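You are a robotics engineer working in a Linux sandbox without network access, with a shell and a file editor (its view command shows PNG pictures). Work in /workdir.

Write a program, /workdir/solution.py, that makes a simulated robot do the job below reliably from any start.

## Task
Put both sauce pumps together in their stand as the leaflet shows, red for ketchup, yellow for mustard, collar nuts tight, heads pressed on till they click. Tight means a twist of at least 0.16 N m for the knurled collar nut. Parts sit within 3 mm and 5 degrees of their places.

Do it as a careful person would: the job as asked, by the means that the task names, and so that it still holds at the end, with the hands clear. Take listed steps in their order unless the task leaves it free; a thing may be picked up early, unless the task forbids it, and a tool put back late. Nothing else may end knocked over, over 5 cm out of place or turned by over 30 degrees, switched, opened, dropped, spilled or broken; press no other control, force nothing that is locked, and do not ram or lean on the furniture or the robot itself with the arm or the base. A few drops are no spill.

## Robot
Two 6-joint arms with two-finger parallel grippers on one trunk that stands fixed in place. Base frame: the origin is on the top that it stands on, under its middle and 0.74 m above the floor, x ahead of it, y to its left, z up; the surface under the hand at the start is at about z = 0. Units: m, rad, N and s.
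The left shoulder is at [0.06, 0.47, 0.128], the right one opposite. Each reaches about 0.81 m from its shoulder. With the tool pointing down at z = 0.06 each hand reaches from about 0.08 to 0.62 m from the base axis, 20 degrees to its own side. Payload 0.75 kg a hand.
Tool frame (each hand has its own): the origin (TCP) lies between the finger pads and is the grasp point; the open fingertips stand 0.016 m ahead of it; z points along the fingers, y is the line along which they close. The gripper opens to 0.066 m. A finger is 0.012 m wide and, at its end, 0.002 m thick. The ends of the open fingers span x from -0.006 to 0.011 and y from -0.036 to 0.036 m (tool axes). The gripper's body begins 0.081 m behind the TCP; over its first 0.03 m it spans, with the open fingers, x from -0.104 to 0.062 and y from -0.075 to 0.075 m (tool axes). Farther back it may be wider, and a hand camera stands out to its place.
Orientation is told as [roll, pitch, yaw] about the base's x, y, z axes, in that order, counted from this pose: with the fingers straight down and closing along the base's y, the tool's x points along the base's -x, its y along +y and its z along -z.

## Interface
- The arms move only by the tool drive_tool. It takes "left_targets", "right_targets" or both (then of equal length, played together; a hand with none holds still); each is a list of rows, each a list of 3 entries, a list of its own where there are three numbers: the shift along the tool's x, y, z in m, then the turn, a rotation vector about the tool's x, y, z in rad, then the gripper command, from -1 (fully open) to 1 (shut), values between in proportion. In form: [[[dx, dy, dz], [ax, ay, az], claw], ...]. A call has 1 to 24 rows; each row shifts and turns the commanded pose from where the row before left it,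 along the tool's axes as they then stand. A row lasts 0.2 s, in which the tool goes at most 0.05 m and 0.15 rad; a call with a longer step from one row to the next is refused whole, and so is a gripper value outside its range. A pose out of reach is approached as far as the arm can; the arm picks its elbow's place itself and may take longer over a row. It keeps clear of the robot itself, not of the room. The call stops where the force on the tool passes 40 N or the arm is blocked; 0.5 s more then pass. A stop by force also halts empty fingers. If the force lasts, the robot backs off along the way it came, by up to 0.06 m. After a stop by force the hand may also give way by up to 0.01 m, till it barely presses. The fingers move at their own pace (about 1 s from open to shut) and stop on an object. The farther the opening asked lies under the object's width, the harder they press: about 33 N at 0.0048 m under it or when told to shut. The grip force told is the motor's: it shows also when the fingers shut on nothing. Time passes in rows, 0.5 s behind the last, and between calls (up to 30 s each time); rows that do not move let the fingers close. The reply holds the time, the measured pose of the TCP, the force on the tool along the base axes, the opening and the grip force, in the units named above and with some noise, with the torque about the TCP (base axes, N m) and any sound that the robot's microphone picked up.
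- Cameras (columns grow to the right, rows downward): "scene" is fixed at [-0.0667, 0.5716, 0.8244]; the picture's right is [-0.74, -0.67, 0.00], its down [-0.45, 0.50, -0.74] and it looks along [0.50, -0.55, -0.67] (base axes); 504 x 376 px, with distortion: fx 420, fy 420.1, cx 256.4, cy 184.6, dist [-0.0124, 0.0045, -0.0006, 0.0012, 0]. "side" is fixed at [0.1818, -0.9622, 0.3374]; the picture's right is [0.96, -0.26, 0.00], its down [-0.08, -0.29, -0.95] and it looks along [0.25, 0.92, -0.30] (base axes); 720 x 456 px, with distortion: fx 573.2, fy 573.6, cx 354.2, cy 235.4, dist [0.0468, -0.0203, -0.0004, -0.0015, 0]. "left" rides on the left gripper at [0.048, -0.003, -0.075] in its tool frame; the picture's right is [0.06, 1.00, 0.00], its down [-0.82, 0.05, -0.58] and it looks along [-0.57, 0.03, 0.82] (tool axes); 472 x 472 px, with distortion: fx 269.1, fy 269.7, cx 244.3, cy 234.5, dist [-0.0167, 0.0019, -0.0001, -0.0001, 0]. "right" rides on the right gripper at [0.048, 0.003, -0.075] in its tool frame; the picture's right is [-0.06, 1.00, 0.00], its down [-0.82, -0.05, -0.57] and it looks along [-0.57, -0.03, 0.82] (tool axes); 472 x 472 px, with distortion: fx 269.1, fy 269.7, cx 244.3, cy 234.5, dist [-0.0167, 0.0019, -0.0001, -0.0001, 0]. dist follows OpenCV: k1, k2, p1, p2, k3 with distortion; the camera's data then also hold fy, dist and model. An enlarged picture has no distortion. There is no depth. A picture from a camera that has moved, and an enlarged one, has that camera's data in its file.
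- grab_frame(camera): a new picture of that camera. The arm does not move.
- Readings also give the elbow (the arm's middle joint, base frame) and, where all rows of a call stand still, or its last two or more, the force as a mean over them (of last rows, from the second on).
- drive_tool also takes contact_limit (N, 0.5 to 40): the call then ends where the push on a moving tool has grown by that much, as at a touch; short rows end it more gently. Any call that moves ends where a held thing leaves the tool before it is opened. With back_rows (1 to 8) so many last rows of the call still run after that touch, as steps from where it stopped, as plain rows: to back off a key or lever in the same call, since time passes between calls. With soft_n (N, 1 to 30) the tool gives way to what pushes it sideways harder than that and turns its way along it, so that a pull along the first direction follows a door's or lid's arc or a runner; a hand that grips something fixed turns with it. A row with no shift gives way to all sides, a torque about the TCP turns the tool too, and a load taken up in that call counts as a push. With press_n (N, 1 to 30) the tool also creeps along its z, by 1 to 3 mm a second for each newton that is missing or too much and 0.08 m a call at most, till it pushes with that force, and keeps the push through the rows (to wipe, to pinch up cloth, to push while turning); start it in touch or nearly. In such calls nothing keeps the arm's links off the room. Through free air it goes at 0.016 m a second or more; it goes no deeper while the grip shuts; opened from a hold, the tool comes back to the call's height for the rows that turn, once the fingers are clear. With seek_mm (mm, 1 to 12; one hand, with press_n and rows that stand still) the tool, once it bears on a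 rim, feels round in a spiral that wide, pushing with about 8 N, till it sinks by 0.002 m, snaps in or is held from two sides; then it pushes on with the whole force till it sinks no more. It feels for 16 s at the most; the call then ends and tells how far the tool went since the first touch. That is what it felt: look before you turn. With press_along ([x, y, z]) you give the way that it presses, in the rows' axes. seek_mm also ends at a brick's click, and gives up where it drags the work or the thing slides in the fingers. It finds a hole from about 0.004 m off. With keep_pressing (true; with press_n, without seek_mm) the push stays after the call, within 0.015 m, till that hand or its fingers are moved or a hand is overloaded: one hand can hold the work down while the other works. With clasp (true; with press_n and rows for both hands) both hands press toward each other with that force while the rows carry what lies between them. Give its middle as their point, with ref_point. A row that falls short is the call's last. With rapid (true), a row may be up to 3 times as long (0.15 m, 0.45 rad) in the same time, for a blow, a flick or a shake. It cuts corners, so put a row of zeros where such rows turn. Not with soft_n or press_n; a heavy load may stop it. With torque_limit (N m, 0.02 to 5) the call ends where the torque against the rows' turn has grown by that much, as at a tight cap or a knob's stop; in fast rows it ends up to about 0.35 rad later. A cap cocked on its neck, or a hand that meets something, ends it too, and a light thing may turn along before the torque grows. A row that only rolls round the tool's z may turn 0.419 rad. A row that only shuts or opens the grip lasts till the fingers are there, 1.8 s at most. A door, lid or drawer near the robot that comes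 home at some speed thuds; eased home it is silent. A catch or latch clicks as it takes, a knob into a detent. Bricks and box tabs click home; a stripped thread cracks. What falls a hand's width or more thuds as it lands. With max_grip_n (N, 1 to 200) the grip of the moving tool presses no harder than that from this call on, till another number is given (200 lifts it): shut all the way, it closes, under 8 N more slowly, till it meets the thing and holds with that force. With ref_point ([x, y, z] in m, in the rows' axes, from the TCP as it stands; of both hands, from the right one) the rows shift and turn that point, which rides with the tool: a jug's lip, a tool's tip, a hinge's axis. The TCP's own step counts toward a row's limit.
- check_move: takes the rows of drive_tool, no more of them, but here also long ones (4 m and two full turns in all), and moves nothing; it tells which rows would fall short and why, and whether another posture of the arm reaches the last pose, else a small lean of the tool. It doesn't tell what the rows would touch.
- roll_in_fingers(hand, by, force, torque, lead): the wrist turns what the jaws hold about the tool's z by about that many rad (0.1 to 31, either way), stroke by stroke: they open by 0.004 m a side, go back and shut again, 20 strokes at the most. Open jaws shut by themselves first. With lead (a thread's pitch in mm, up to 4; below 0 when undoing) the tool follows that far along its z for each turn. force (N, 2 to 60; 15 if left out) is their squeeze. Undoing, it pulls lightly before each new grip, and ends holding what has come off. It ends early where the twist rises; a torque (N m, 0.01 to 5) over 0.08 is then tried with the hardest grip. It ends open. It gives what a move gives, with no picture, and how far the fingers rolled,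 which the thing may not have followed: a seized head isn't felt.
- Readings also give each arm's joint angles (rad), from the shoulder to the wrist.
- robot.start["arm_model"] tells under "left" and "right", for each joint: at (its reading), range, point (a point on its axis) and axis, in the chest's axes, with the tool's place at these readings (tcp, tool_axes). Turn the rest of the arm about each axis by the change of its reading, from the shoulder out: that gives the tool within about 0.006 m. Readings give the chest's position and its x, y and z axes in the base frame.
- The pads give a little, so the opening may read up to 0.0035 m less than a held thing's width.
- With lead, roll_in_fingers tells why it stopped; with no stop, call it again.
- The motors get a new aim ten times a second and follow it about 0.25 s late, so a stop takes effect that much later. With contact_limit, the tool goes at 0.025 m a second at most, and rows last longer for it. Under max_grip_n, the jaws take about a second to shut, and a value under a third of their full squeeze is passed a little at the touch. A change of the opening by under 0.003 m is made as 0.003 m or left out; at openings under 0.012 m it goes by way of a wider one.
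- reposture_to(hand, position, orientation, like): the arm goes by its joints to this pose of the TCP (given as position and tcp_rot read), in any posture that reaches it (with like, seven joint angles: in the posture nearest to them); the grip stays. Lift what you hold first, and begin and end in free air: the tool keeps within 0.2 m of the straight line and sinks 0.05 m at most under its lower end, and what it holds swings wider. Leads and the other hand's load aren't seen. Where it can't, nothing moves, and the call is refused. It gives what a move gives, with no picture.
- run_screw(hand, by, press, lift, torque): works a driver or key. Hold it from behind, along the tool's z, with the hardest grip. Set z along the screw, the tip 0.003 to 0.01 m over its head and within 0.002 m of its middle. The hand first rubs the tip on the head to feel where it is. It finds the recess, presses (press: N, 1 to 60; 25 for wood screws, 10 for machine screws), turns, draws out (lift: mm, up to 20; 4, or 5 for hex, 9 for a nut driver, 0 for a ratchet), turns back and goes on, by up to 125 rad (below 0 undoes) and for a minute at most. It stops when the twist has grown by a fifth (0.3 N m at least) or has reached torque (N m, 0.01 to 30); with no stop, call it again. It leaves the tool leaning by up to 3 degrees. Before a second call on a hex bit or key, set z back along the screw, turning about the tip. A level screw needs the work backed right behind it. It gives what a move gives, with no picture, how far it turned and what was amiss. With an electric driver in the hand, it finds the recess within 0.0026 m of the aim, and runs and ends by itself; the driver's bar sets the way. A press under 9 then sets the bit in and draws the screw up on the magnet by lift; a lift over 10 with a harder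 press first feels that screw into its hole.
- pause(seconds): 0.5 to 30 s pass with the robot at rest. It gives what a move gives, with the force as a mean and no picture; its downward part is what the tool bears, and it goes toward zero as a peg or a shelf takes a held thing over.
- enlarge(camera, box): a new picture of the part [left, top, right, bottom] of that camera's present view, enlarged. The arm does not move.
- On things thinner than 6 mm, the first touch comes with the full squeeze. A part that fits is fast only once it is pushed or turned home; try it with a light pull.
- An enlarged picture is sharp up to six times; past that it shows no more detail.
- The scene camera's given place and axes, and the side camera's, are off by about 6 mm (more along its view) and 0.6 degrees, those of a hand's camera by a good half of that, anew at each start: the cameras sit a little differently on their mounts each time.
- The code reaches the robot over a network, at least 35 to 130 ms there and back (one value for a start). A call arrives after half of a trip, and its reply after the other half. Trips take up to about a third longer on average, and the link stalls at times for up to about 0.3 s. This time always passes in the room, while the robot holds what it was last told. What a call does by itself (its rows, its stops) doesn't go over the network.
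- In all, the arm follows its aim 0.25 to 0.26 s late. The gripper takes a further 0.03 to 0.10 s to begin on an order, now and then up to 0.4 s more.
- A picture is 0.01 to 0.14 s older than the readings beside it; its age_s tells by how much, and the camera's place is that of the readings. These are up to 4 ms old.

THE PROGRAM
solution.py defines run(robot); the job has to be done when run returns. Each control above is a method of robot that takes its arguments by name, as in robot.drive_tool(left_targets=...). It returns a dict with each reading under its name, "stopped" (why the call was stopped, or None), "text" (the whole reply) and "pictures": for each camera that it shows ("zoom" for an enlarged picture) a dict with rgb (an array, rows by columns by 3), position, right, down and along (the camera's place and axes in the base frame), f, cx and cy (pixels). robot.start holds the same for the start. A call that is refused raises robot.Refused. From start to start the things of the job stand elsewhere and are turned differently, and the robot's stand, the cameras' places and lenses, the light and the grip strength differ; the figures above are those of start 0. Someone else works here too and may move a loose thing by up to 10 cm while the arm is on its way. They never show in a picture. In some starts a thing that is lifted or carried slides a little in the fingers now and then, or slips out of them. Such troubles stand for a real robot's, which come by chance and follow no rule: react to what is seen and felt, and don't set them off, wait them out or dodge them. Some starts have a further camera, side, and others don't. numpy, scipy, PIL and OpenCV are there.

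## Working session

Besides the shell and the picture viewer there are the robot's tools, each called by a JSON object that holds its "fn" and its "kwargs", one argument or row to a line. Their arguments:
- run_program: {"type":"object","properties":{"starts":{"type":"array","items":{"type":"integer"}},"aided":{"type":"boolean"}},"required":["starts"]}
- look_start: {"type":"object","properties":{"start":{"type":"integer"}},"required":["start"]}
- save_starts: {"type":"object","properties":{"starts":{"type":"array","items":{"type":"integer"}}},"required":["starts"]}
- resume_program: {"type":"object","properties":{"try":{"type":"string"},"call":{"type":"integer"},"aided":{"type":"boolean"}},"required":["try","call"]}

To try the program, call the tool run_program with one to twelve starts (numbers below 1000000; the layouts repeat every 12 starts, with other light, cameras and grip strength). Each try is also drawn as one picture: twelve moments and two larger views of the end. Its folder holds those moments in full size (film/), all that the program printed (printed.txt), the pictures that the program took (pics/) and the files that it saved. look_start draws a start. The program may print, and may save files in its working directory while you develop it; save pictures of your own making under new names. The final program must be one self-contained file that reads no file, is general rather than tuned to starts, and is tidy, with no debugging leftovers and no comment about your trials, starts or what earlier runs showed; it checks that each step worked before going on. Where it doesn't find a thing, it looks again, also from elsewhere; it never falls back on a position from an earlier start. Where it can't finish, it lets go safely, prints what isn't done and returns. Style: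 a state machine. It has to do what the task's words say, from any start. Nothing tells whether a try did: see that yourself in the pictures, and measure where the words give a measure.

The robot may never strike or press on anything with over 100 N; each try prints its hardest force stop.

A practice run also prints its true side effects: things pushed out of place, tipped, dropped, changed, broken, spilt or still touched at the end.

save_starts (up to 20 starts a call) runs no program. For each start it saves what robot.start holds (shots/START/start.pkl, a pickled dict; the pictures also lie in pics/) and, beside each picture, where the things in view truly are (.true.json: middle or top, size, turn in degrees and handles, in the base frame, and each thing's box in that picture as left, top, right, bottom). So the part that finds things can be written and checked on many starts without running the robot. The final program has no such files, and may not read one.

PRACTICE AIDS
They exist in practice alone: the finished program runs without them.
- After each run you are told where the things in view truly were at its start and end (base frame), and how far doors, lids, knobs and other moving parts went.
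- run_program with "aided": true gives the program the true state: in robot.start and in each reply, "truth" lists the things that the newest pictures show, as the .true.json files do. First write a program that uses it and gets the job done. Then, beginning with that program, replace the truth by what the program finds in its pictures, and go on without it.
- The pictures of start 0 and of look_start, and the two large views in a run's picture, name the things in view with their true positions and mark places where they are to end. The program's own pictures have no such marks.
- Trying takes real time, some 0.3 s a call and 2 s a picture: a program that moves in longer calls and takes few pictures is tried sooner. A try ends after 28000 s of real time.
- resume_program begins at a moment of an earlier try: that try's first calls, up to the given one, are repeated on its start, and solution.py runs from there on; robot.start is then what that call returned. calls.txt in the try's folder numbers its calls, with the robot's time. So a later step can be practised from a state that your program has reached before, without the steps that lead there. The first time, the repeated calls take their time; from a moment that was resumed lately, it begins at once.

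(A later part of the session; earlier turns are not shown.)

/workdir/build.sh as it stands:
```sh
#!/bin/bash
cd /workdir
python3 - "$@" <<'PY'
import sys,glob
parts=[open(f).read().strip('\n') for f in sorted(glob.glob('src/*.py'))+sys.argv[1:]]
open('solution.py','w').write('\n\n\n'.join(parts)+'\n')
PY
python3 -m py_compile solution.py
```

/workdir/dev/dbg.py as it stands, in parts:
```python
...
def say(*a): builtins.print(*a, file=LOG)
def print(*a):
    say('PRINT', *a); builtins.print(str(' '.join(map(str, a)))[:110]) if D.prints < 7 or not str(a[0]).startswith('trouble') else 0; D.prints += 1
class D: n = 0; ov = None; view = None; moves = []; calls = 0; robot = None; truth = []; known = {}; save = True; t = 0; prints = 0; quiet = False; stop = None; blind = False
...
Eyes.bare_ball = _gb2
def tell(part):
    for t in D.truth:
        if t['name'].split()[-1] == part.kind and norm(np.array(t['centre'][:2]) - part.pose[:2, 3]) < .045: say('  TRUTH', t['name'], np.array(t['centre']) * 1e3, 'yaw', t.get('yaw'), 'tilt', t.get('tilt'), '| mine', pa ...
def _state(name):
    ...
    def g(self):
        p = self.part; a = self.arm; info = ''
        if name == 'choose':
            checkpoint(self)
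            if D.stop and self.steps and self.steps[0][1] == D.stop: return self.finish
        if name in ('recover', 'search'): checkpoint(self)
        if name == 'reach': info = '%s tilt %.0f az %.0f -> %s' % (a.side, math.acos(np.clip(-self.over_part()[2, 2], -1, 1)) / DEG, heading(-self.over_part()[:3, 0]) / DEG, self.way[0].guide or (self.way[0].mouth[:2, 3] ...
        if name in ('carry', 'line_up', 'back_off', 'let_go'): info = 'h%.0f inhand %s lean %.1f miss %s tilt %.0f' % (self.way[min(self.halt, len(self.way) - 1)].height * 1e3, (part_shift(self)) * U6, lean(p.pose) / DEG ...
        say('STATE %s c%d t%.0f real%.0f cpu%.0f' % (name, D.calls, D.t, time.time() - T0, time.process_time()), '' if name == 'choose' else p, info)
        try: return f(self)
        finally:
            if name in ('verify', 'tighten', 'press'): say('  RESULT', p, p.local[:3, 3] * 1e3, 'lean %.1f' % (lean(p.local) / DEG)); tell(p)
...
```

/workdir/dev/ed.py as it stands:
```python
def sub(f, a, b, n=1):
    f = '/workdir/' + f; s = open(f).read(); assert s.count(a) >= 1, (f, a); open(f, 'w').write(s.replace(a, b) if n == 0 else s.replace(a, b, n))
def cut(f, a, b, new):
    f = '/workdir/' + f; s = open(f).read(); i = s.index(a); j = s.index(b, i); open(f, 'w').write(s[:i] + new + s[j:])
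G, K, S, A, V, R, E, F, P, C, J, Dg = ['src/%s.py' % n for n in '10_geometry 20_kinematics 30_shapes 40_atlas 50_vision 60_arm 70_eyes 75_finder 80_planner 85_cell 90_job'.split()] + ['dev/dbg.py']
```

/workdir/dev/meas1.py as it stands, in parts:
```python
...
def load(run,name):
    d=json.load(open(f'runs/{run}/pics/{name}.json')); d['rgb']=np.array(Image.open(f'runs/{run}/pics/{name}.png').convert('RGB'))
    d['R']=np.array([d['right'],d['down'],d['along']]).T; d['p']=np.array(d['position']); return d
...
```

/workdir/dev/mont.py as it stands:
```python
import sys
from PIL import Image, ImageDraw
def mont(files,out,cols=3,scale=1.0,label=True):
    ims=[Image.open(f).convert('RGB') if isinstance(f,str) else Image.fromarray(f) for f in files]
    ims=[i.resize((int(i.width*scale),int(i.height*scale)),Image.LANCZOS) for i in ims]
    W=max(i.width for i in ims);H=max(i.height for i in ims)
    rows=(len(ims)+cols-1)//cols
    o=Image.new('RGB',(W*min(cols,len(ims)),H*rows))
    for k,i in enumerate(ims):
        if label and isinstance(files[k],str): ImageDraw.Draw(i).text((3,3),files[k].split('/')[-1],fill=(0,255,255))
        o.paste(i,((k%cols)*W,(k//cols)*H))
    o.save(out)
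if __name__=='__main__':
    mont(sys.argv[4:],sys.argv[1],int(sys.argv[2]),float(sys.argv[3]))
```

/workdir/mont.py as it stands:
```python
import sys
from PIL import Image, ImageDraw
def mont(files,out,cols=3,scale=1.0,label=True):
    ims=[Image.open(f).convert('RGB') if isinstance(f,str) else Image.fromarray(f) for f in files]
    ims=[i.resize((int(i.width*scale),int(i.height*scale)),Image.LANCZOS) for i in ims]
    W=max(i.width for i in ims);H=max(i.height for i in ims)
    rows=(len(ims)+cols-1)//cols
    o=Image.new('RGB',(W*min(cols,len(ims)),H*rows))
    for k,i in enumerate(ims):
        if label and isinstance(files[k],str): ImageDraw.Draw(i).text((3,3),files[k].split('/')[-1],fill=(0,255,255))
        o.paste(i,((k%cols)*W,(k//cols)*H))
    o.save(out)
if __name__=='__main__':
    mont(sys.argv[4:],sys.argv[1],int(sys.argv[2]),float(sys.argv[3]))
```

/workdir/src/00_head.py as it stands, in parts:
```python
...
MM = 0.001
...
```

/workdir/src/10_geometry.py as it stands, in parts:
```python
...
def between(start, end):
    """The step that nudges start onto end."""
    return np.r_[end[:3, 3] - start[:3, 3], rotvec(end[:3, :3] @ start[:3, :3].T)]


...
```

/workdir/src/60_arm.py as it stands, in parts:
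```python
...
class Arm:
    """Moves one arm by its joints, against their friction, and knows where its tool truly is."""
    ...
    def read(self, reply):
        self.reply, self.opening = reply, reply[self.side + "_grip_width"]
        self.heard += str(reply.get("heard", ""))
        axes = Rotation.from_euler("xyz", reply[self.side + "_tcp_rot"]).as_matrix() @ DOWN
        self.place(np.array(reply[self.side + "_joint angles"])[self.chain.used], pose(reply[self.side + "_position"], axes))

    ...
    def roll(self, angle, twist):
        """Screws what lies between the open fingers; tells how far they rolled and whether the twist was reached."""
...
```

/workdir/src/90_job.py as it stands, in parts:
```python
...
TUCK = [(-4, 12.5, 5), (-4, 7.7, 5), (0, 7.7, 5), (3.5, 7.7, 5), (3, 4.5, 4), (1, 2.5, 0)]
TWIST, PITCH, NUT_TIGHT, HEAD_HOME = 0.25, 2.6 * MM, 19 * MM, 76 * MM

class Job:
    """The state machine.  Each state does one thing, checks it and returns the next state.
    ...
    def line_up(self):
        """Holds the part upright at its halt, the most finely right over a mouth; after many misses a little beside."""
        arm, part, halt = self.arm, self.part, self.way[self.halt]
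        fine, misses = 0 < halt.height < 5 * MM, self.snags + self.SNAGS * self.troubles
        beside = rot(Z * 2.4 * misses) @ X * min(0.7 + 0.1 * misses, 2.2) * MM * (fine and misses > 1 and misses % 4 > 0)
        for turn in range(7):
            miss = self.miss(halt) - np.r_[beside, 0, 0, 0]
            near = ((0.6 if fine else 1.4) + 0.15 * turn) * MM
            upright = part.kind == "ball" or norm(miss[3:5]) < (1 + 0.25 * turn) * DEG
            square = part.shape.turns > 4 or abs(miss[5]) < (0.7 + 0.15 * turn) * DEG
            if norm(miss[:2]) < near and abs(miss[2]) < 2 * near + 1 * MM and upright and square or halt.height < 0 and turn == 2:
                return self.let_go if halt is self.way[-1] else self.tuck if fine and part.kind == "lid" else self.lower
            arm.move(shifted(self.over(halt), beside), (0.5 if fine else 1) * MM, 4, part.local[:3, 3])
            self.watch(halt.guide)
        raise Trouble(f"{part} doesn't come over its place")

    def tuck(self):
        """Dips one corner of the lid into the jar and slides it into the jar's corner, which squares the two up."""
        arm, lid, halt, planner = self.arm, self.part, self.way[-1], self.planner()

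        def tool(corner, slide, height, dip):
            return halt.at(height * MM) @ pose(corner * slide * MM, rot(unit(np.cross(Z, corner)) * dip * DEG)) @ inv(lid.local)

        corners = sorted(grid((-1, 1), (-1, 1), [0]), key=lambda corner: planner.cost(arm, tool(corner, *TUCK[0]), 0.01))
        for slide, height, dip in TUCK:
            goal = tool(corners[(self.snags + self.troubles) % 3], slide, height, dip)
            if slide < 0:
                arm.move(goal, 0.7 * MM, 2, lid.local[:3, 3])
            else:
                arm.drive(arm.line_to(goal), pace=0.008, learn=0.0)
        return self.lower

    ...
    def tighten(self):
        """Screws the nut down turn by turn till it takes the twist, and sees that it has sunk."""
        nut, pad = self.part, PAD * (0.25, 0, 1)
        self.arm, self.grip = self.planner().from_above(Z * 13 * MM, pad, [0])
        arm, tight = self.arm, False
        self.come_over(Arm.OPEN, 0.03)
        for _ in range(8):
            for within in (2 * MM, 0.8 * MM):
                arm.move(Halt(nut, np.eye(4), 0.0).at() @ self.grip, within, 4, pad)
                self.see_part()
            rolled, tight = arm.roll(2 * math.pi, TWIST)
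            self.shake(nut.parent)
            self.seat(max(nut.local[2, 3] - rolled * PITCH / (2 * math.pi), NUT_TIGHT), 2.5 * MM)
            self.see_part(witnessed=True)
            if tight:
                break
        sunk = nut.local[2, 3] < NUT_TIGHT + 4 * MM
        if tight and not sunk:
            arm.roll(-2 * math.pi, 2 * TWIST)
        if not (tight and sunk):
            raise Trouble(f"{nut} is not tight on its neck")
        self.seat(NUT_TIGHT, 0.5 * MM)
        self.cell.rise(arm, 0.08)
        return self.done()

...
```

```bash
cd /workdir && cat > /tmp/a.py <<'E'
import pickle, numpy as np
np.set_printoptions(precision=3,suppress=True,linewidth=200)
for run,lo,hi in (('047_start65',243,251),('047_start72',954,981)):
    for c,k,a,r in pickle.load(open(f'/workdir/runs/{run}/moves.pkl','rb')):
        if lo<=c<=hi: print(c,k[:5],r['t'],np.array(r['right_position'])*1e3,np.degrees(r['right_tcp_rot']).round(1),r['right_force'],r['right_moment'],r['right_grip_width'],r['right_grip_force'],r.get('heard',''), r['right_joint angles'] if k[:4]=='roll' else '')
E
python3 /tmp/a.py; grep -E "^ *(249|960|974)\b" runs/047_start65/calls.txt runs/047_start72/calls.txt | cut -c1-500
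```

```text
243 drive 251.0 [ 356.5 -268.4  126.3] [-1.7  8.  50.9] [-5.2, -4.1, -2.5] [0.18, -0.12, 0.01] 0.0348 17.6  
244 drive 251.9 [ 355.8 -267.8  124.4] [-1.7  8.  51. ] [3.2, 2.9, 1.6] [-0.07, 0.21, -0.02] 0.0348 18.0  
245 drive 252.9 [ 354.7 -268.6  120.4] [-1.8  7.8 51. ] [2.8, 1.0, 1.7] [-0.1, 0.2, -0.02] 0.0348 17.3  
246 drive 253.8 [ 354.9 -268.4  120.4] [-1.8  7.8 51. ] [-3.8, -4.4, -1.2] [0.07, -0.11, -0.02] 0.0348 18.3  
247 drive 255.0 [ 358.1 -262.3  120.7] [-1.9  7.7 51. ] [-4.3, -5.2, -2.6] [0.13, -0.15, 0.03] 0.0348 17.6  
248 drive 255.9 [ 361.3 -259.3  121. ] [-1.8  7.8 51. ] [-6.1, -5.2, -2.1] [0.12, -0.12, 0.04] 0.0348 17.2  
249 drive 257.4 [ 360.9 -260.2  118.1] [-1.9  7.  50.8] [-1.0, -0.8, -0.7] [0.1, -0.05, -0.03] 0.035 18.1  
250 drive 258.7 [ 360.9 -260.2  118.1] [-1.9  7.  50.8] [-0.4, 0.7, -0.9] [0.09, -0.05, -0.04] 0.035 18.1  
251 drive 260.4 [ 360.9 -260.1  151.8] [-2.   6.6 50.7] [0.7, 0.1, -4.7] [0.07, -0.23, 0.03] 0.035 18.2  
954 drive 968.4 [380.9 -85.4 129. ] [-3.1  0.  49. ] [-0.7, -0.5, 1.6] [-0.16, 0.03, 0.0] 0.0661 0.0  
955 drive 969.4 [382.2 -84.4 129.7] [-3.1 -0.1 49. ] [-6.1, -8.5, -1.2] [0.09, -0.17, -0.04] 0.0661 0.1  
956 drive 970.4 [382.2 -84.3 130. ] [-3.1  0.  49. ] [4.3, 7.0, 1.1] [0.01, -0.07, 0.03] 0.0661 0.1  
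957 drive 971.5 [380.7 -84.3 128.1] [-2.8  0.1 49. ] [6.8, 9.2, 1.1] [-0.09, -0.01, -0.02] 0.0661 0.0  
959 drive 972.5 [380.7 -84.3 128.1] [-2.8  0.1 49. ] [7.1, 9.7, 0.6] [-0.11, 0.02, 0.0] 0.0661 0.1  
960 roll_ 1040.1 [382.8 -87.  116.1] [  2.2  -0.5 -85. ] [0.2, 0.2, 0.9] [0.08, 0.0, -0.03] 0.0661 0.0  [0.885, 0.517, 0.0, 1.199, -0.033, 1.403, 2.372]
961 drive 1041.3 [382.8 -87.  116.1] [  2.2  -0.5 -85. ] [-0.3, 0.0, 0.5] [0.1, 0.04, 0.0] 0.0661 0.0  
965 drive 1047.5 [383.2 -87.3 126.5] [  0.5  -2.1 -31.3] [-2.1, -2.1, -0.7] [-0.08, 0.12, -0.02] 0.0661 0.1  
966 drive 1052.9 [383.8 -85.8 134.7] [-1.8 -2.  22. ] [-3.5, -3.8, -0.9] [0.14, -0.01, 0.01] 0.0661 0.1  
967 drive 1056.1 [383.7 -85.9 138.5] [-2.9 -1.  48. ] [-7.1, -9.1, -3.4] [0.21, -0.06, -0.01] 0.0661 0.1  
968 drive 1057.1 [381.7 -82.9 131. ] [-3.4 -0.2 48.8] [-5.3, -6.4, -1.8] [0.04, 0.12, -0.01] 0.0661 0.0  
969 drive 1058.1 [382.2 -82.5 128.7] [-3.5 -0.3 48.8] [-0.1, 0.3, 2.6] [0.1, 0.0, 0.0] 0.0661 0.0  
971 drive 1059.3 [382.1 -82.8 127.3] [-3.5 -0.1 48.8] [4.4, 5.5, 0.4] [0.05, -0.04, 0.0] 0.0661 0.0  
973 drive 1060.3 [382.1 -82.8 127.3] [-3.5 -0.1 48.8] [5.0, 5.3, 0.3] [-0.01, -0.07, 0.02] 0.0661 0.1  
974 roll_ 1145.1 [380.5 -83.4 106.8] [  2.1  -1.  -94.7] [4.0, 6.0, 2.1] [-0.16, 0.08, -0.01] 0.0658 0.2  [0.895, 0.538, 0.0, 1.197, -0.042, 1.401, 2.553]
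975 drive 1146.3 [380.5 -83.4 106.8] [  2.1  -1.  -94.7] [4.7, 6.4, 2.6] [-0.16, 0.09, -0.02] 0.0658 0.0  
979 drive 1147.8 [380.5 -83.4 106.8] [  2.1  -1.  -94.7] [3.6, 6.1, 2.0] [-0.19, 0.11, -0.04] 0.0658 0.1  
980 roll_ 1180.1 [377.4 -81.4 107.1] [-1.9  0.6 84.3] [3.7, 5.1, 3.2] [-0.12, 0.16, -0.07] 0.0658 0.1  [0.901, 0.534, 0.0, 1.201, -0.035, 1.398, -0.567]
981 drive 1181.3 [377.4 -81.4 107.1] [-1.9  0.6 84.3] [4.0, 5.9, 2.8] [-0.18, 0.13, -0.04] 0.0658 0.0  
runs/047_start65/calls.txt:249 257.4 s drive_tool
runs/047_start65/calls.txt:960 1039.0 s drive_tool
runs/047_start65/calls.txt:974 1057.9 s drive_tool
runs/047_start72/calls.txt:249 270.0 s enlarge
runs/047_start72/calls.txt:960 1040.1 s roll_in_fingers
runs/047_start72/calls.txt:974 1145.1 s roll_in_fingers
```

```bash
cd /workdir && cat > dev/m11.py <<'E'
import pickle, numpy as np, glob, sys
for run in sorted(glob.glob('/workdir/runs/%s_start*'%sys.argv[1])):
    M=pickle.load(open(run+'/moves.pkl','rb')); out=[]
    for (c0,k0,a0,r0),(c,k,a,r) in zip(M,M[1:]):
        if k[:4]=='roll':
            h=a['hand']; d=(np.array(r[h+'_position'])-r0[h+'_position'])*1e3
            out.append('%s%.1f/%d%s z%.0f xy%.0f t%.0f q%.1f>%.1f'%(h[0],r['fingers rolled'],r['strokes'],'T' if 'rose to' in r['text'] else '',d[2],np.hypot(*d[:2]),r['t']-r0['t'],r0[h+'_joint angles'][6],r[h+'_joint angles'][6]))
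    print(run[-11:],' | '.join(out))
E
python3 dev/m11.py '04[67]'
```

```text
Traceback (most recent call last):
  File "/workdir/dev/m11.py", line 7, in <module>
    out.append('%s%.1f/%d%s z%.0f xy%.0f t%.0f q%.1f>%.1f'%(h[0],r['fingers rolled'],r['strokes'],'T' if 'rose to' in r['text'] else '',d[2],np.hypot(*d[:2]),r['t']-r0['t'],r0[h+'_joint angles'][6],r[h+'_joint angles'][6]))
                                                                                                                      ~^^^^^^^^
KeyError: 'text'
```

```bash
cd /workdir && sed -i "s/'T' if 'rose to' in r\['text'\] else ''/''/" dev/m11.py && python3 dev/m11.py '04[67]'
```

```text
046_start60 r5.0/5 z-1 xy5 t67 q0.0>3.1 | r3.5/5 z5 xy3 t64 q0.0>3.1 | r6.3/5 z-4 xy2 t69 q0.0>2.4 | r4.6/4 z-0 xy1 t31 q0.0>0.9 | r6.3/4 z2 xy5 t52 q0.1>1.9 | r6.3/5 z5 xy5 t68 q0.1>1.2 | r6.3/4 z-2 xy1 t31 q0.1>0.1 | r0.1/2 z3 xy5 t21 q0.1>0.3
046_start61 r6.3/5 z2 xy1 t68 q-0.0>2.0 | r6.3/4 z-1 xy1 t39 q-0.0>-0.0 | r6.3/5 z-14 xy2 t71 q-0.0>1.8 | r0.3/2 z-3 xy2 t15 q-0.0>0.6 | r6.3/4 z-1 xy1 t40 q-0.0>-0.0 | r6.3/4 z-0 xy2 t51 q-0.0>2.4 | r6.3/4 z5 xy3 t38 q0.0>0.0 | r1.4/3 z-1 xy4 t18 q0.0>1.6
046_start65 r6.3/4 z3 xy3 t39 q-0.0>-0.1 | r6.3/4 z-1 xy1 t39 q-0.0>-0.0 | r6.3/4 z-6 xy1 t39 q-0.0>-0.0 | r0.6/2 z-0 xy1 t15 q-0.0>-0.4 | r6.3/4 z-4 xy1 t38 q-0.0>-0.0 | r6.3/4 z-4 xy2 t57 q-0.0>0.5 | r6.3/4 z0 xy2 t31 q-0.0>-0.0 | r0.7/2 z-1 xy3 t15 q-0.0>-0.3
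046_start66 r6.3/4 z-2 xy3 t38 q-0.1>-0.1 | r6.3/4 z-2 xy2 t31 q-0.1>-0.1 | r6.3/4 z-14 xy3 t55 q-0.1>1.2 | r2.3/3 z-5 xy4 t38 q-0.1>1.5 | r6.3/4 z3 xy3 t42 q0.0>0.1 | r6.3/4 z2 xy0 t40 q0.0>-0.0 | r6.3/4 z-0 xy1 t33 q0.0>-0.0 | r0.4/2 z1 xy1 t15 q0.0>0.4
046_start67 r6.3/4 z3 xy3 t46 q0.1>0.1 | r6.3/4 z2 xy1 t40 q0.1>0.1 | r3.9/5 z-19 xy2 t67 q0.1>2.5 | r4.0/4 z-3 xy1 t45 q0.1>0.2 | r6.3/4 z-0 xy3 t40 q-0.1>-0.0 | r6.3/4 z-3 xy1 t31 q-0.1>-0.1 | r6.3/4 z-1 xy3 t46 q-0.1>-0.1 | r0.6/2 z-1 xy2 t16 q-0.1>-0.3
046_start68 r6.3/4 z2 xy1 t32 q0.0>0.0 | r2.7/5 z-3 xy2 t64 q0.0>3.1 | r3.9/5 z3 xy2 t66 q0.0>3.1 | r2.8/4 z30 xy0 t59 q0.0>3.1 | r2.7/5 z-2 xy2 t65 q0.0>3.1 | r1.0/2 z0 xy2 t36 q0.0>1.0 | r6.3/5 z-6 xy1 t67 q0.1>1.9 | r6.3/5 z-9 xy3 t66 q0.1>0.4 | r6.3/4 z-1 xy0 t31 q0.1>0.1 | r0.3/2 z-0 xy1 t15 q0.1>0.7
047_start65 r6.3/4 z-13 xy1 t54 q-0.0>1.1 | r6.3/4 z4 xy1 t45 q-0.0>-0.0 | r6.3/4 z-4 xy2 t51 q-0.0>1.1 | r1.0/2 z-1 xy2 t22 q-0.0>0.0 | r6.3/4 z2 xy1 t40 q-0.0>0.0 | r6.3/4 z-1 xy1 t32 q-0.0>-0.0 | r6.3/4 z0 xy4 t46 q-0.0>-0.0 | r0.1/2 z-0 xy2 t14 q-0.0>0.3
047_start68 r3.5/5 z-11 xy0 t68 q0.0>3.1 | r2.8/5 z3 xy1 t66 q0.0>3.1 | r2.8/5 z4 xy1 t63 q0.0>3.1 | r2.8/5 z-0 xy1 t66 q0.0>3.1 | r3.9/5 z-5 xy1 t67 q0.0>3.1 | r4.0/4 z-12 xy1 t71 q0.0>2.6 | r6.0/5 z7 xy1 t67 q0.1>2.5 | r6.3/4 z1 xy2 t38 q0.1>0.1 | r4.2/5 z-17 xy4 t68 q0.1>3.1 | r3.9/4 z9 xy5 t53 q0.1>0.1
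047_start69 r6.3/4 z-2 xy1 t54 q0.1>2.0 | r6.3/5 z2 xy2 t66 q0.0>1.2 | r6.3/5 z-11 xy6 t69 q0.1>2.1 | r0.7/2 z-2 xy1 t16 q0.0>-0.1 | r6.3/4 z-1 xy1 t40 q-0.1>-0.1 | r6.3/4 z-1 xy0 t32 q-0.1>-0.1 | r6.3/4 z-2 xy1 t33 q-0.1>-0.1 | r0.7/2 z0 xy1 t17 q-0.1>-0.3
047_start70 r6.3/4 z-8 xy4 t46 q0.0>0.1 | r6.3/4 z-4 xy4 t53 q0.0>0.1 | r6.3/4 z-2 xy6 t53 q0.0>1.1 | r0.8/2 z-1 xy1 t16 q0.0>-0.1 | r4.7/5 z-5 xy4 t70 q0.1>2.6 | r6.3/4 z-1 xy3 t57 q0.1>0.0 | r6.3/4 z-10 xy3 t56 q0.0>1.5 | r3.0/4 z6 xy5 t44 q0.1>-0.1
047_start71 r5.8/5 z-10 xy2 t69 q0.1>3.1 | r2.8/5 z-2 xy2 t62 q0.1>3.1 | r3.1/5 z-3 xy3 t62 q0.1>3.1 | r3.5/5 z-1 xy2 t62 q0.1>3.1 | r4.5/5 z-6 xy2 t65 q0.1>3.1 | r0.5/2 z2 xy1 t22 q0.1>0.6 | r6.3/4 z-16 xy2 t55 q-0.1>1.5 | r6.3/4 z-0 xy0 t39 q-0.1>-0.1 | r6.3/4 z-1 xy1 t31 q-0.1>-0.1 | r0.7/2 z-1 xy1 t23 q-0.1>-0.1
047_start72 r4.4/5 z-12 xy3 t68 q0.0>2.4 | r3.3/6 z-20 xy2 t85 q0.1>2.6 | r-6.3/3 z0 xy4 t32 q2.6>-0.6 | r5.8/5 z-5 xy1 t67 q0.0>2.5 | r4.1/5 z-9 xy3 t65 q0.0>2.9 | r4.0/5 z-9 xy2 t66 q0.0>2.3 | r3.4/4 z6 xy5 t66 q0.0>3.1 | r0.5/2 z4 xy3 t23 q0.0>0.6 | r6.3/4 z-3 xy0 t32 q0.1>0.1 | r6.3/4 z0 xy3 t38 q0.1>0.2 | r6.3/5 z-6 xy4 t66 q0.1>0.7 | r2.0/3 z-4 xy5 t50 q0.1>2.3
```

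```bash
cd /workdir && grep -E "STATE (carry|let_go|back_off)" runs/047_start65/log.txt | sed -E 's/real[0-9]+ cpu[0-9]+ the//; s/ lean.*//' | cut -c1-120; grep -E "PRINT|RESULT.*head|TRUTH.*head|STATE (press|push_on|search)" runs/047_start65/log.txt | cut -c1-170; grep -E "fit c25[4-6] .*ylid" runs/047_start65/log.txt
```

```text
STATE carry c52 t107  red pump's jar h12 inhand [ 0.2 -0.1 -2.4  0.1 -0.1  0.2]
STATE let_go c97 t136  red pump's jar h-32 inhand [ 0.6 -0.1 -2.1 -0.   0.3 -0. ]
STATE carry c115 t153  yellow pump's jar h-32 inhand [-0.3 -0.3 -0.4  0.3 -0.2  0.3]
STATE let_go c157 t178  yellow pump's jar h-32 inhand [-0.6  0.2  0.7 -0.2 -0.4  0. ]
STATE carry c176 t199  red pump's lid h-7 inhand [-0.5 -0.  -1.6  0.2  0.2  0.2]
STATE let_go c204 t220  red pump's lid h-7 inhand [-0.2  0.1 -1.9 -0.4  0.7  0.3]
STATE carry c222 t237  yellow pump's lid h-7 inhand [-0.3 -0.   0.2  0.2  0.   0.2]
STATE carry c251 t260  yellow pump's lid h5 inhand [ 0.   0.1 -0.1 -0.1  0.2  0.3]
STATE let_go c287 t284  yellow pump's lid h-7 inhand [ 1.  -0.4 -0.8  1.7 -5.9 -1.1]
STATE carry c304 t309  red pump's barrel h0 inhand [-1.  -0.1 -2.   0.2 -0.1  0.5]
STATE let_go c319 t324  red pump's barrel h0 inhand [ 0.5  0.3 -2.1 -0.1  0.8  0.6]
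STATE carry c338 t353  red pump's barrel h3 inhand [ 0.9 -0.1 -0.9  0.1  0.1 -0. ]
STATE let_go c376 t382  red pump's barrel h-90 inhand [ 0.5 -0.1 -0.4  0.1 -0.   0.2]
STATE carry c394 t402  yellow pump's barrel h-90 inhand [-0.6  0.4 -1.  -0.2  0.1 -0. ]
STATE let_go c436 t433  yellow pump's barrel h-90 inhand [-0.3  0.5 -0.5 -0.3  0.5  0.1]
STATE carry c462 t458  red pump's ball h9 inhand [-0.9  0.  -1.4  0.  -0.4  0. ]
STATE let_go c486 t470  red pump's ball h9 inhand [-0.9  0.  -1.4  0.   0.   0. ]
STATE carry c510 t498  yellow pump's ball h9 inhand [ 0.2  0.1 -1.1  0.  -0.   0. ]
STATE let_go c525 t510  yellow pump's ball h9 inhand [ 0.1  0.  -0.8  0.   1.   0. ]
STATE carry c544 t537  red pump's spring h3 inhand [-2.2 -0.  -0.   0.4 -1.3 -0.3]
STATE let_go c618 t588  red pump's spring h-35 inhand [-3.   0.1 -0.1  0.2 -3.3 -0.1]
STATE carry c638 t622  yellow pump's spring h-35 inhand [-0.3 -0.1 -2.   0.2 -0.4 -0. ]
STATE back_off c678 t649  yellow pump's spring h3 inhand [-2.  -0.4 -1.5  0.5 -2.3  0.1]
STATE let_go c711 t670  yellow pump's spring h-35 inhand [-2.  -0.2 -1.6  0.3 -2.4  0.3]
STATE carry c728 t688  red pump's piston h-44 inhand [-1.6  0.3 -0.2 -0.2  0.1  0.2]
STATE let_go c771 t716  red pump's piston h-44 inhand [-1.   0.1 -0.4  0.2  1.   0.3]
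STATE carry c789 t735  yellow pump's piston h-44 inhand [-0.9 -0.2 -1.8  0.2 -0.5 -0. ]
STATE let_go c827 t759  yellow pump's piston h-44 inhand [-0.4  0.  -1.8 -0.   0.1 -0.1]
STATE carry c849 t784  red pump's nut h4 inhand [-0.6  0.  -1.3 -0.1  0.1  0. ]
STATE let_go c904 t818  red pump's nut h-3 inhand [-0.5  0.1 -1.3 -0.2  0.7  0.2]
STATE carry c973 t1054  yellow pump's nut h-3 inhand [ 0.7  0.  -0.9 -0.2 -0.3 -0. ]
STATE back_off c1037 t1093  yellow pump's nut h4 inhand [ 1.1  0.2 -0.9 -0.7  0.6 -0.4]
STATE back_off c1063 t1107  yellow pump's nut h4 inhand [ 1.1  0.2 -0.9 -0.6  0.5 -1.2]
STATE let_go c1089 t1121  yellow pump's nut h-3 inhand [ 1.   0.1 -0.8 -0.6  0.6  5.9]
STATE carry c1154 t1300  red pump's head h-6 inhand [ 0.4  0.1  0.8 -1.   2.2 -0.6]
STATE let_go c1201 t1337  red pump's head h3 inhand [ 1.2  0.1 -3.  -1.5  4.4 -0.7]
STATE let_go c1254 t1390  red pump's head h3 inhand [ 0.3  0.  -0.4 -1.   4.7 -1.8]
STATE carry c1290 t1427  yellow pump's head h3 inhand [ 0.  -0.   0.7  0.1 -2.1 -0.1]
STATE let_go c1334 t1458  yellow pump's head h3 inhand [ 0.7 -0.1  0.5  1.1  2.2 -0.1]
PRINT trouble: the right arm was stopped: stopped in row 3 (right hand): the force on the tool passed its limit at 40 N (the readings are from after the stop); the comman
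STATE push_on c1181 t1317 real1996 cpu151 the red pump's head 
  RESULT the red pump's head [-0.1  0.1 79.8] lean 3.8
  TRUTH red pump head [ 298. -160.  170.] yaw -73.0 tilt 3 | mine [ 324.3 -149.8  158.8] yaw -73.5 lean 3.8 stand [-72.0]
STATE press c1206 t1340 real2091 cpu152 the red pump's head 
  RESULT the red pump's head [ 0.3 -0.6 75.8] lean 4.7
  TRUTH red pump head [ 295. -159.  166.] yaw -72.0 tilt 4 | mine [ 321.5 -150.8  154.9] yaw -71.6 lean 4.7 stand [-72.0]
PRINT trouble: the red pump's head sits askew
STATE push_on c1247 t1384 real2171 cpu154 the red pump's head 
  RESULT the red pump's head [ 0.6 -0.  75.6] lean 1.9
  TRUTH red pump head [ 297. -159.  167.] yaw -71.0 tilt 1 | mine [ 323.5 -149.1  154.9] yaw -71.3 lean 1.4 stand [-72.0]
STATE press c1259 t1393 real2196 cpu156 the red pump's head 
  RESULT the red pump's head [ 0.6 -0.  75.6] lean 1.9
  TRUTH red pump head [ 297. -159.  167.] yaw -71.0 tilt 1 | mine [ 323.5 -149.1  154.9] yaw -71.3 lean 1.4 stand [-72.0]
PRINT trouble: the yellow pump's head is not where it was
STATE search c1272 t1408 real2209 cpu157 the yellow pump's head 
STATE push_on c1320 t1444 real2279 cpu163 the yellow pump's head 
  RESULT the yellow pump's head [-0.  -0.1 75.7] lean 2.2
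STATE press c1339 t1462 real2343 cpu164 the yellow pump's head 
  RESULT the yellow pump's head [-0.  -0.1 75.7] lean 2.2
PRINT both pumps are put together
   fit c254 ri x1.6 ylid      n142 q0.80 b3 s5.9 [-0.5 -0.2 -1.  -6.9 -0.2 -1.9]
   fit c255 si x5.7 ylid      n113 q0.97 b2 s1.5 [ 0.4  0.3 -0.   0.1  0.  -0.1]
   fit c256 sc x6.0 ylid      n90 q0.86 b1 s2.2 [-0.7  0.3  4.8 -0.2  0.1 -0.1]
```

```bash
cd /workdir && R=runs/047_start65/ov; python3 mont.py /tmp/m.png 3 0.65 $R/0240.jpg $R/0241.jpg $R/0242.jpg $R/0254.jpg $R/0255.jpg $R/0256.jpg
```

```text
(no output)
```

View /tmp/m.png

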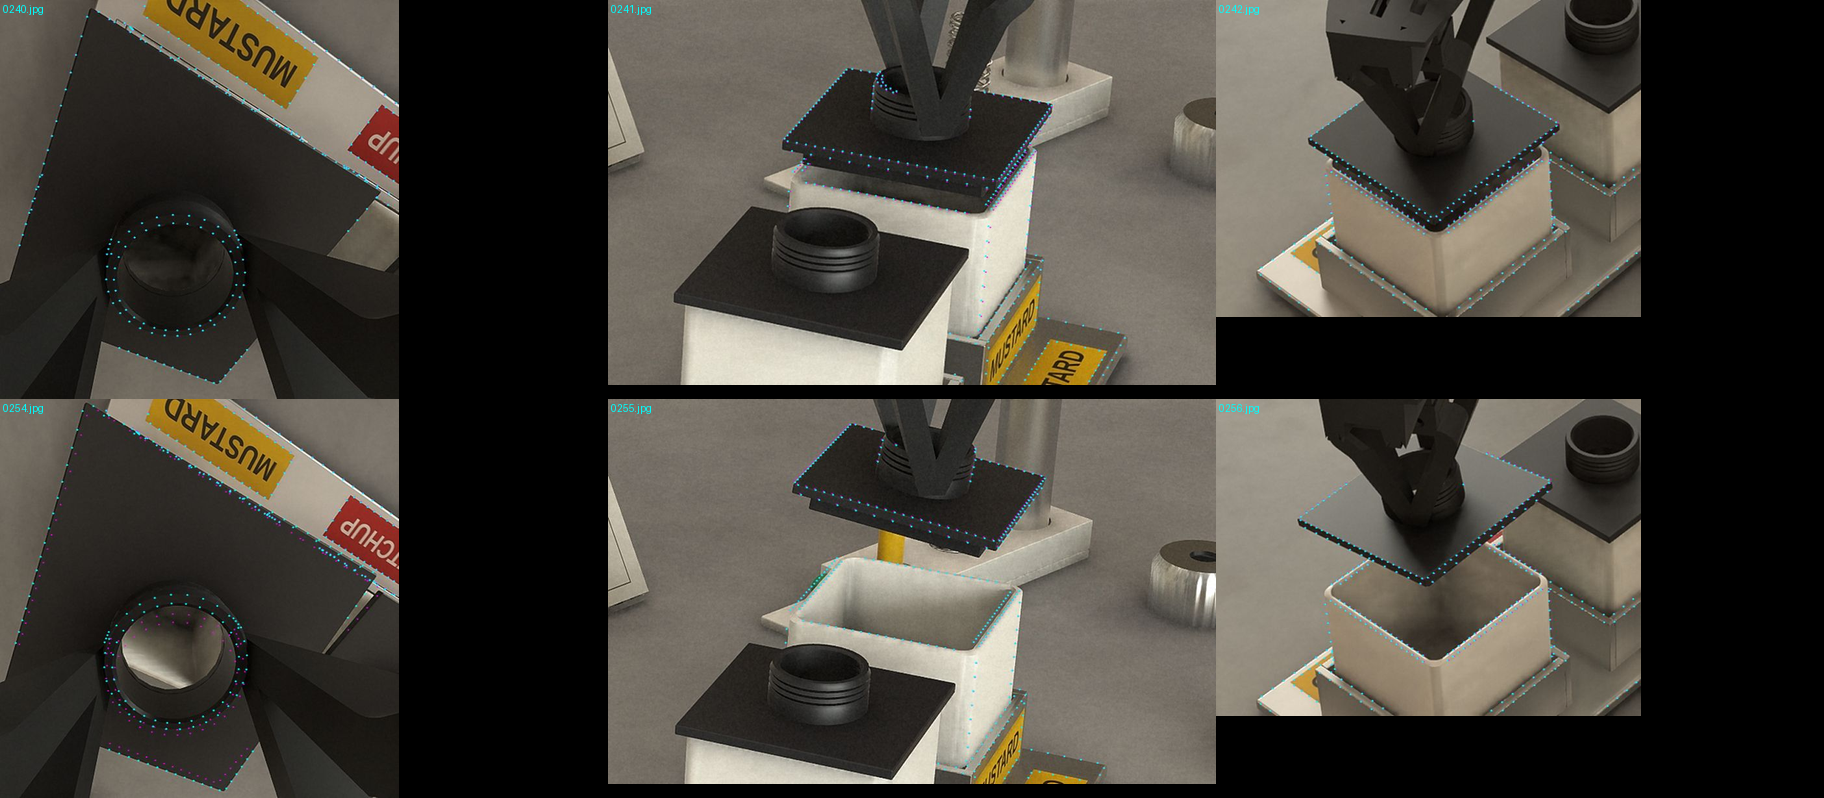

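```bash
cd /workdir && cat > /tmp/e.py <<'E'
exec(open('/workdir/dev/ed.py').read())
sub(J, 'self.tuck if fine and part.kind == "lid" else self.lower', 'self.tuck if fine and misses and part.kind == "lid" else self.lower')
sub(J, '"""Dips one corner of the lid into the jar and slides it into the jar\'s corner, which squares the two up."""',
       '"""Dips one corner of a lid that has caught into the jar and slides it into the jar\'s corner, which squares the two up."""')
sub(J, "Screws the nut down turn by turn till", "Screws the nut down, centring anew for each stroke, till")
sub(J, "        for _ in range(8):\n            for within", "        for _ in range(16):\n            for within")
sub(J, "arm.roll(2 * math.pi, TWIST)", "arm.roll(STROKE, TWIST)")
sub(J, "TWIST, PITCH, NUT_TIGHT, HEAD_HOME = 0.25, 2.6 * MM,", "TWIST, STROKE, PITCH, NUT_TIGHT, HEAD_HOME = 0.25, 2.6, 2.6 * MM,")
sub(Dg, "def tell(part):", '''_roll = Arm.roll
def _roll2(self, *a):
    b, q, t = self.pose, self.joints[5], D.t; r = _roll(self, *a); nut = D.job.part
    say('   ROLL c%d' % D.calls, r, 'drift', between(b, self.pose)[:3] * 1e3, 'q %.2f>%.2f t%.0f nut %.1f' % (q, self.joints[5], D.t - t, nut.local[2, 3] * 1e3)); return r
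Arm.roll = _roll2
_seat = Job.seat
def _seat2(self, h, d):
    if self.part.kind == 'nut' and d < 0.6 * MM: say('   NUT seen at %.1f' % (self.part.local[2, 3] * 1e3))
    return _seat(self, h, d)
Job.seat = _seat2
def tell(part):''')
sub(Dg, "p = self.part; a = self.arm; info = ''", "p = self.part; a = self.arm; info = ''; D.job = self")
E
python3 /tmp/e.py; cat dev/x3.py; cat > dev/x9.py <<'E'
RESUME = ('047_start72', 943, 'choose'); D.stop = 'head'
E
./build.sh dev/dbg.py dev/x9.py
```

```text
RESUME = {24: ('027_start24', 171, 'choose'), 26: ('027_start26', 84, 'search'), 25: ('027_start25', 100, 'search')}[START]
_done = Job.done
Job.done = lambda s: (_done(s), s.finish)[1]
```

{"fn": "resume_program", "kwargs": {
  "try": "047_start72",
  "call": 943,
  "aided": true
}}

```text
start 72: the program ran to its end; ended at 1614 s after 318 calls; force stops 0; side effects: none; picture: runs/048_start72/film.png
truly, at the start (base frame, m): pump stand middle [0.375, -0.144, 0.021], turned -85.0 degrees; sauce jar middle [0.378, 0.032, 0.04], turned -84.0 degrees; jar lid middle [0.213, 0.03, 0.014], turned -100.0 degrees; pump barrel middle [0.508, 0.196, 0.057], turned -85.0 degrees; valve ball middle [0.52, 0.056, 0.022], turned -85.0 degrees; pump spring middle [0.512, 0.146, 0.033], turned -85.0 degrees; red piston middle [0.516, 0.1, 0.049], turned -85.0 degrees; sauce jar middle [0.392, -0.323, 0.04], turned -77.0 degrees; jar lid middle [0.191, -0.341, 0.014], turned -76.0 degrees; pump barrel middle [0.502, -0.486, 0.057], turned -89.0 degrees; valve ball middle [0.499, -0.346, 0.022], turned -89.0 degrees; pump spring middle [0.501, -0.436, 0.033], turned -89.0 degrees; yellow piston middle [0.5, -0.39, 0.049], turned -89.0 degrees; knurled collar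 nut middle [0.366, 0.139, 0.013], turned -64.0 degrees; red pump head middle [0.2, 0.165, 0.012], turned -80.0 degrees; knurled collar nut middle [0.365, -0.489, 0.013], turned -108.0 degrees
truly, at the end (base frame, m): pump stand middle [0.375, -0.144, 0.021], turned -85.0 degrees; sauce jar middle [0.38, -0.087, 0.049], turned -85.0 degrees; jar lid middle [0.381, -0.086, 0.096], turned -84.0 degrees; pump barrel middle [0.381, -0.087, 0.071], turned -115.0 degrees; valve ball middle [0.381, -0.087, 0.029], turned -100.0 degrees; pump spring middle [0.38, -0.086, 0.051], turned -91.0 degrees; red piston middle [0.381, -0.087, 0.123], turned -116.0 degrees; sauce jar middle [0.39, -0.199, 0.049], turned -85.0 degrees; jar lid middle [0.39, -0.199, 0.096], turned -84.0 degrees; pump barrel middle [0.391, -0.199, 0.071], turned -25.0 degrees; valve ball middle [0.391, -0.199, 0.029], turned -142.0 degrees; pump spring middle [0.39, -0.198, 0.051], turned 17.0 degrees; yellow piston middle [0.391, -0.199, 0.123], turned -53.0 degrees; knurled collar nut middle [0.381, -0.086, 0.114], turned -106.0 degrees; red pump head middle [0.2, 0.165, 0.012], turned -80.0 degrees; knurled collar nut middle [0.39, -0.199, 0.114], turned -109.0 degrees
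not done: set in red head, press on red head, set in yellow head, press on yellow head
```

```bash
cd /workdir; grep -E "ROLL|NOTE|NUT seen|STATE (tighten|choose)|TRUTH|END" runs/048_start72/log.txt | cut -c1-170
```

```text
STATE choose c943 t928 real708 cpu1  
STATE tighten c943 t928 real708 cpu1 the red pump's nut 
  NOTE c956 ['fingers rolled: 2.601', 'strokes: 2']
   ROLL c957 (2.601, False) drift [-0.1 -0.4 -0.5] q 0.04>2.64 t11 nut 26.9
  NOTE c970 ['fingers rolled: 2.601', 'strokes: 2']
   ROLL c971 (2.601, False) drift [-0.8 -3.2 -0.8] q 0.05>2.65 t11 nut 25.9
  NOTE c986 ['fingers rolled: 2.601', 'strokes: 2']
   ROLL c987 (2.601, False) drift [ 0.9 -1.2 -0.9] q 0.05>2.65 t11 nut 24.7
  NOTE c1002 ['fingers rolled: 2.601', 'strokes: 2']
   ROLL c1003 (2.601, False) drift [-0.4 -0.6 -0.5] q 0.05>2.65 t11 nut 23.7
  NOTE c1016 ['fingers rolled: 2.601', 'strokes: 2']
   ROLL c1017 (2.601, False) drift [-0.1 -0.9 -0.9] q 0.05>2.65 t11 nut 22.7
  NOTE c1032 ['fingers rolled: 2.601', 'strokes: 2']
   ROLL c1033 (2.601, False) drift [-0.3 -2.3 -2.4] q 0.05>2.64 t11 nut 21.7
  NOTE c1049 ['fingers rolled: 2.601', 'strokes: 2']
   ROLL c1050 (2.601, False) drift [ 1.2  0.3 -0.9] q 0.05>2.65 t11 nut 20.7
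  NOTE c1065 ['fingers rolled: 2.094', 'strokes: 3', 'stopped: the twist at the wrist rose to the torque asked for']
   ROLL c1066 (2.094, True) drift [-0.3 -2.6 -2.9] q 0.05>2.01 t41 nut 19.6
   NUT seen at 19.1
  TRUTH knurled collar nut [381. -86. 114.] yaw -107.0 tilt 0 | mine [379.7 -81.7 100.9] yaw -84.3 lean 0.1 stand [-85.0]
STATE choose c1070 t1242 real1065 cpu27  
  TRUTH knurled collar nut [ 391. -197.  122.] yaw -71.0 tilt 0 | mine [ 390.4 -193.2  108.7] yaw -84.5 lean 0.1 stand [-85.0]
STATE choose c1153 t1308 real1191 cpu35  
STATE tighten c1153 t1308 real1191 cpu35 the yellow pump's nut 
  NOTE c1164 ['fingers rolled: 2.601', 'strokes: 3']
   ROLL c1165 (2.601, False) drift [-1.8 -1.9 -0.6] q 0.12>0.60 t21 nut 26.8
  NOTE c1175 ['fingers rolled: 2.601', 'strokes: 3']
   ROLL c1176 (2.601, False) drift [-1.3 -0.6 -1.9] q 0.13>0.60 t21 nut 25.8
  NOTE c1188 ['fingers rolled: 2.601', 'strokes: 3']
   ROLL c1189 (2.601, False) drift [ 1.1 -1.   0.8] q 0.13>0.60 t21 nut 24.7
  NOTE c1201 ['fingers rolled: 2.601', 'strokes: 3']
   ROLL c1202 (2.601, False) drift [4.5 0.1 2.5] q 0.13>0.59 t28 nut 23.7
  NOTE c1212 ['fingers rolled: 2.601', 'strokes: 3']
   ROLL c1213 (2.601, False) drift [ 2.2 -0.5  0.6] q 0.13>0.60 t27 nut 22.6
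  NOTE c1221 ['fingers rolled: 2.601', 'strokes: 3']
   ROLL c1222 (2.601, False) drift [-0.2  0.8 -1.1] q 0.13>0.61 t21 nut 21.6
  NOTE c1231 ['fingers rolled: 2.601', 'strokes: 3']
   ROLL c1232 (2.601, False) drift [ 2.2 -0.5 -3.2] q 0.13>0.62 t34 nut 20.6
  NOTE c1242 ['fingers rolled: 2.601', 'strokes: 4']
   ROLL c1243 (2.601, False) drift [ 8.5  0.1 11.5] q 0.12>0.71 t46 nut 19.5
  NOTE c1255 ['fingers rolled: 0.227', 'strokes: 2', 'stopped: the twist at the wrist rose to the torque asked for']
   ROLL c1256 (0.227, True) drift [-1.1 -0.1  1.9] q 0.13>0.52 t16 nut 19.0
   NUT seen at 19.0
  TRUTH knurled collar nut [ 390. -199.  114.] yaw -109.0 tilt 0 | mine [ 390.  -194.4  100.9] yaw -83.9 lean 0.0 stand [-85.0]
END c1261 t1614 real1632
```

```bash
cd /workdir && cat > /tmp/e.py <<'E'
exec(open('/workdir/dev/ed.py').read())
sub(J, "sunk = nut.local[2, 3] < NUT_TIGHT + 4 * MM", "sunk = nut.local[2, 3] < NUT_TIGHT + min(1.2 + self.troubles, 4) * MM")
E
python3 /tmp/e.py; for s in 68 69 70 71 72; do echo "== $s"; grep -E "PRINT|RESULT.*head|TRUTH.*head|STATE (push_on)" runs/047_start$s/log.txt | cut -c1-110 | uniq; done; for r in runs/047_start*; do echo -n "$r: "; grep -E "LOOK .*ball:" $r/log.txt | sed 's/.*ball://' | head -24 | tr '\n' ' '; echo; done; grep -h BORE runs/047_start68/log.txt | cut -c1-120
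```

```text
== 68
STATE push_on c1198 t1856 real2398 cpu160 the red pump's head 
  RESULT the red pump's head [-0.  -0.  75.8] lean 1.9
  TRUTH red pump head [386. -93. 167.] yaw -88.0 tilt 0 | mine [404.8 -92.6 154.9] yaw -88.3 lean 1.8 stand [-
  RESULT the red pump's head [-0.  -0.  75.8] lean 1.9
  TRUTH red pump head [386. -93. 167.] yaw -88.0 tilt 0 | mine [404.8 -92.6 154.9] yaw -88.3 lean 1.8 stand [-
STATE push_on c1262 t1919 real2540 cpu166 the yellow pump's head 
  RESULT the yellow pump's head [ 0.3 -0.7 75.7] lean 1.9
PRINT both pumps are put together
== 69
PRINT trouble: the left arm was stopped: stopped in row 6 (left hand): the held thing left the tool; the comma
STATE push_on c1105 t1481 real2113 cpu161 the red pump's head 
  RESULT the red pump's head [-0.  -0.  75.9] lean 0.6
  TRUTH red pump head [ 368. -154.  166.] yaw -112.0 tilt 2 | mine [ 387.6 -161.6  155.2] yaw -111.7 lean 0.6 
  RESULT the red pump's head [-0.  -0.  75.9] lean 0.6
  TRUTH red pump head [ 368. -154.  166.] yaw -112.0 tilt 2 | mine [ 387.6 -161.6  155.2] yaw -111.7 lean 0.6 
STATE push_on c1173 t1546 real2274 cpu167 the yellow pump's head 
  RESULT the yellow pump's head [ 0.6 -0.5 76.1] lean 4.8
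PRINT trouble: the yellow pump's head sits askew
STATE push_on c1207 t1585 real2369 cpu170 the yellow pump's head 
  RESULT the yellow pump's head [ 0.6 -0.  75.9] lean 0.5
PRINT both pumps are put together
== 70
STATE push_on c1116 t1435 real2081 cpu138 the red pump's head 
  RESULT the red pump's head [ 0.   0.  76.3] lean 1.7
  TRUTH red pump head [ 254. -134.  166.] yaw -75.0 tilt 2 | mine [ 272.4 -129.4  155.5] yaw -75.8 lean 1.9 st
  RESULT the red pump's head [ 0.   0.  76.3] lean 1.7
  TRUTH red pump head [ 254. -134.  166.] yaw -75.0 tilt 2 | mine [ 272.4 -129.4  155.5] yaw -75.8 lean 1.9 st
STATE push_on c1176 t1492 real2230 cpu144 the yellow pump's head 
  RESULT the yellow pump's head [ 0.6 -0.4 75.9] lean 4.4
PRINT trouble: the yellow pump's head sits askew
STATE push_on c1212 t1531 real2332 cpu146 the yellow pump's head 
  RESULT the yellow pump's head [-0.1 -0.2 75.8] lean 1.7
PRINT both pumps are put together
== 71
PRINT trouble: the yellow pump's jar is not where it was
STATE push_on c1072 t1583 real2166 cpu150 the red pump's head 
  RESULT the red pump's head [ 0.1 -0.1 75.8] lean 1.3
  TRUTH red pump head [333. -83. 166.] yaw -86.0 tilt 2 | mine [361.1 -79.2 154.9] yaw -85.7 lean 1.2 stand [-
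  RESULT the red pump's head [ 0.1 -0.1 75.8] lean 1.3
  TRUTH red pump head [333. -83. 166.] yaw -86.0 tilt 2 | mine [361.1 -79.2 154.9] yaw -85.7 lean 1.2 stand [-
STATE push_on c1124 t1632 real2295 cpu155 the yellow pump's head 
  RESULT the yellow pump's head [-0.3 -0.5 76. ] lean 1.5
PRINT both pumps are put together
== 72
PRINT trouble: the red pump's nut is not tight on its neck
STATE push_on c1258 t1930 real2735 cpu179 the red pump's head 
  RESULT the red pump's head [-0.2 -0.2 75.9] lean 2.1
  TRUTH red pump head [360. -87. 166.] yaw -83.0 tilt 2 | mine [380.2 -79.8 155. ] yaw -83.2 lean 0.8 stand [-
  RESULT the red pump's head [-0.2 -0.2 75.9] lean 2.1
  TRUTH red pump head [360. -87. 166.] yaw -83.0 tilt 2 | mine [380.2 -79.8 155. ] yaw -83.2 lean 0.8 stand [-
STATE push_on c1348 t2008 real2949 cpu188 the yellow pump's head 
  RESULT the yellow pump's head [ 0.9 -0.7 76.1] lean 1.4
PRINT both pumps are put together
runs/047_start65: - 0.90 0.91 0.91 0.85 - - - - - - - - 0.95 0.97 0.94 0.90 0.89 0.87 0.86 0.91 0.85 
runs/047_start68: 0.97 - - - - - - - 0.85 0.90 0.89 0.88 0.86 0.87 0.95 0.95 0.90 0.87 - - - - - - 
runs/047_start69: 0.92 0.89 0.93 0.87 - 0.82 0.82 0.90 0.88 0.96 0.97 0.92 0.87 0.88 0.83 0.88 0.86 
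runs/047_start70: 0.97 0.93 0.89 0.83 0.78 0.81 0.77 0.79 0.73 0.95 0.96 0.89 0.90 0.80 0.83 0.83 0.75 
runs/047_start71: 0.91 0.85 0.81 0.85 0.87 - - - - - - - - - - 0.98 0.96 0.90 0.83 - - - - - 
runs/047_start72: - 0.93 0.89 0.88 0.85 - - - - - - - - - - 0.96 0.96 0.93 0.91 - 0.82 0.92 0.86 0.83 
   BORE c481 True 0.007 1.655 off-axis 45 balls [array([408., -95.,  29.]), array([ 476., -305.,   22.])]
   BORE c530 True 0.007 2.044 off-axis 18 balls [array([408., -95.,  29.]), array([ 411., -205.,   29.])]
   BORE c635 False 0.011 1.040 off-axis 40 balls [array([407., -94.,  29.]), array([ 411., -205.,   29.])]
   BORE c704 False 0.185 off-axis 18 balls [array([407., -94.,  29.]), array([ 410., -205.,   29.])]
```

```bash
cd /workdir && ./build.sh && python3 dev/dry.py 8 2>&1 | tail -3 | cut -c1-200 && ./build.sh && cp -r src bak/src_049 && cp solution.py bak/solution_049.py && md5sum solution.py && grep -nE "pickle|open\(|truth|say\(" solution.py; wc -l solution.py; awk 'length>140' solution.py | wc -l
```

```text
both pumps are put together
8 cpu 44 rows 1533 rjar:R10 yjar:R0 rlid:R0 ylid:R0 rbar:L40 ybar:R0 rbal:L20 ybal:R0 rspr:L40 yspr:R0 rpis:R40 ypis:R0 rnut:R30 (R0) ynut:R0 (R0) rhea:R40 yhea:R0
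   witnesses {'sc+si': 47, 'si+le': 15, 'si+sc': 16, 'sc+ri': 10, 'sc+le': 2} [array([-0.6, -0.3,  1.6,  0.4,  1.9, -1.8]), array([-0.6, -0.3,  1.6,  0.4,  2. , -1.9])]
e8c58c4b7018d4b57b1a5cd84fff1ee5  solution.py
2466 solution.py
1
```

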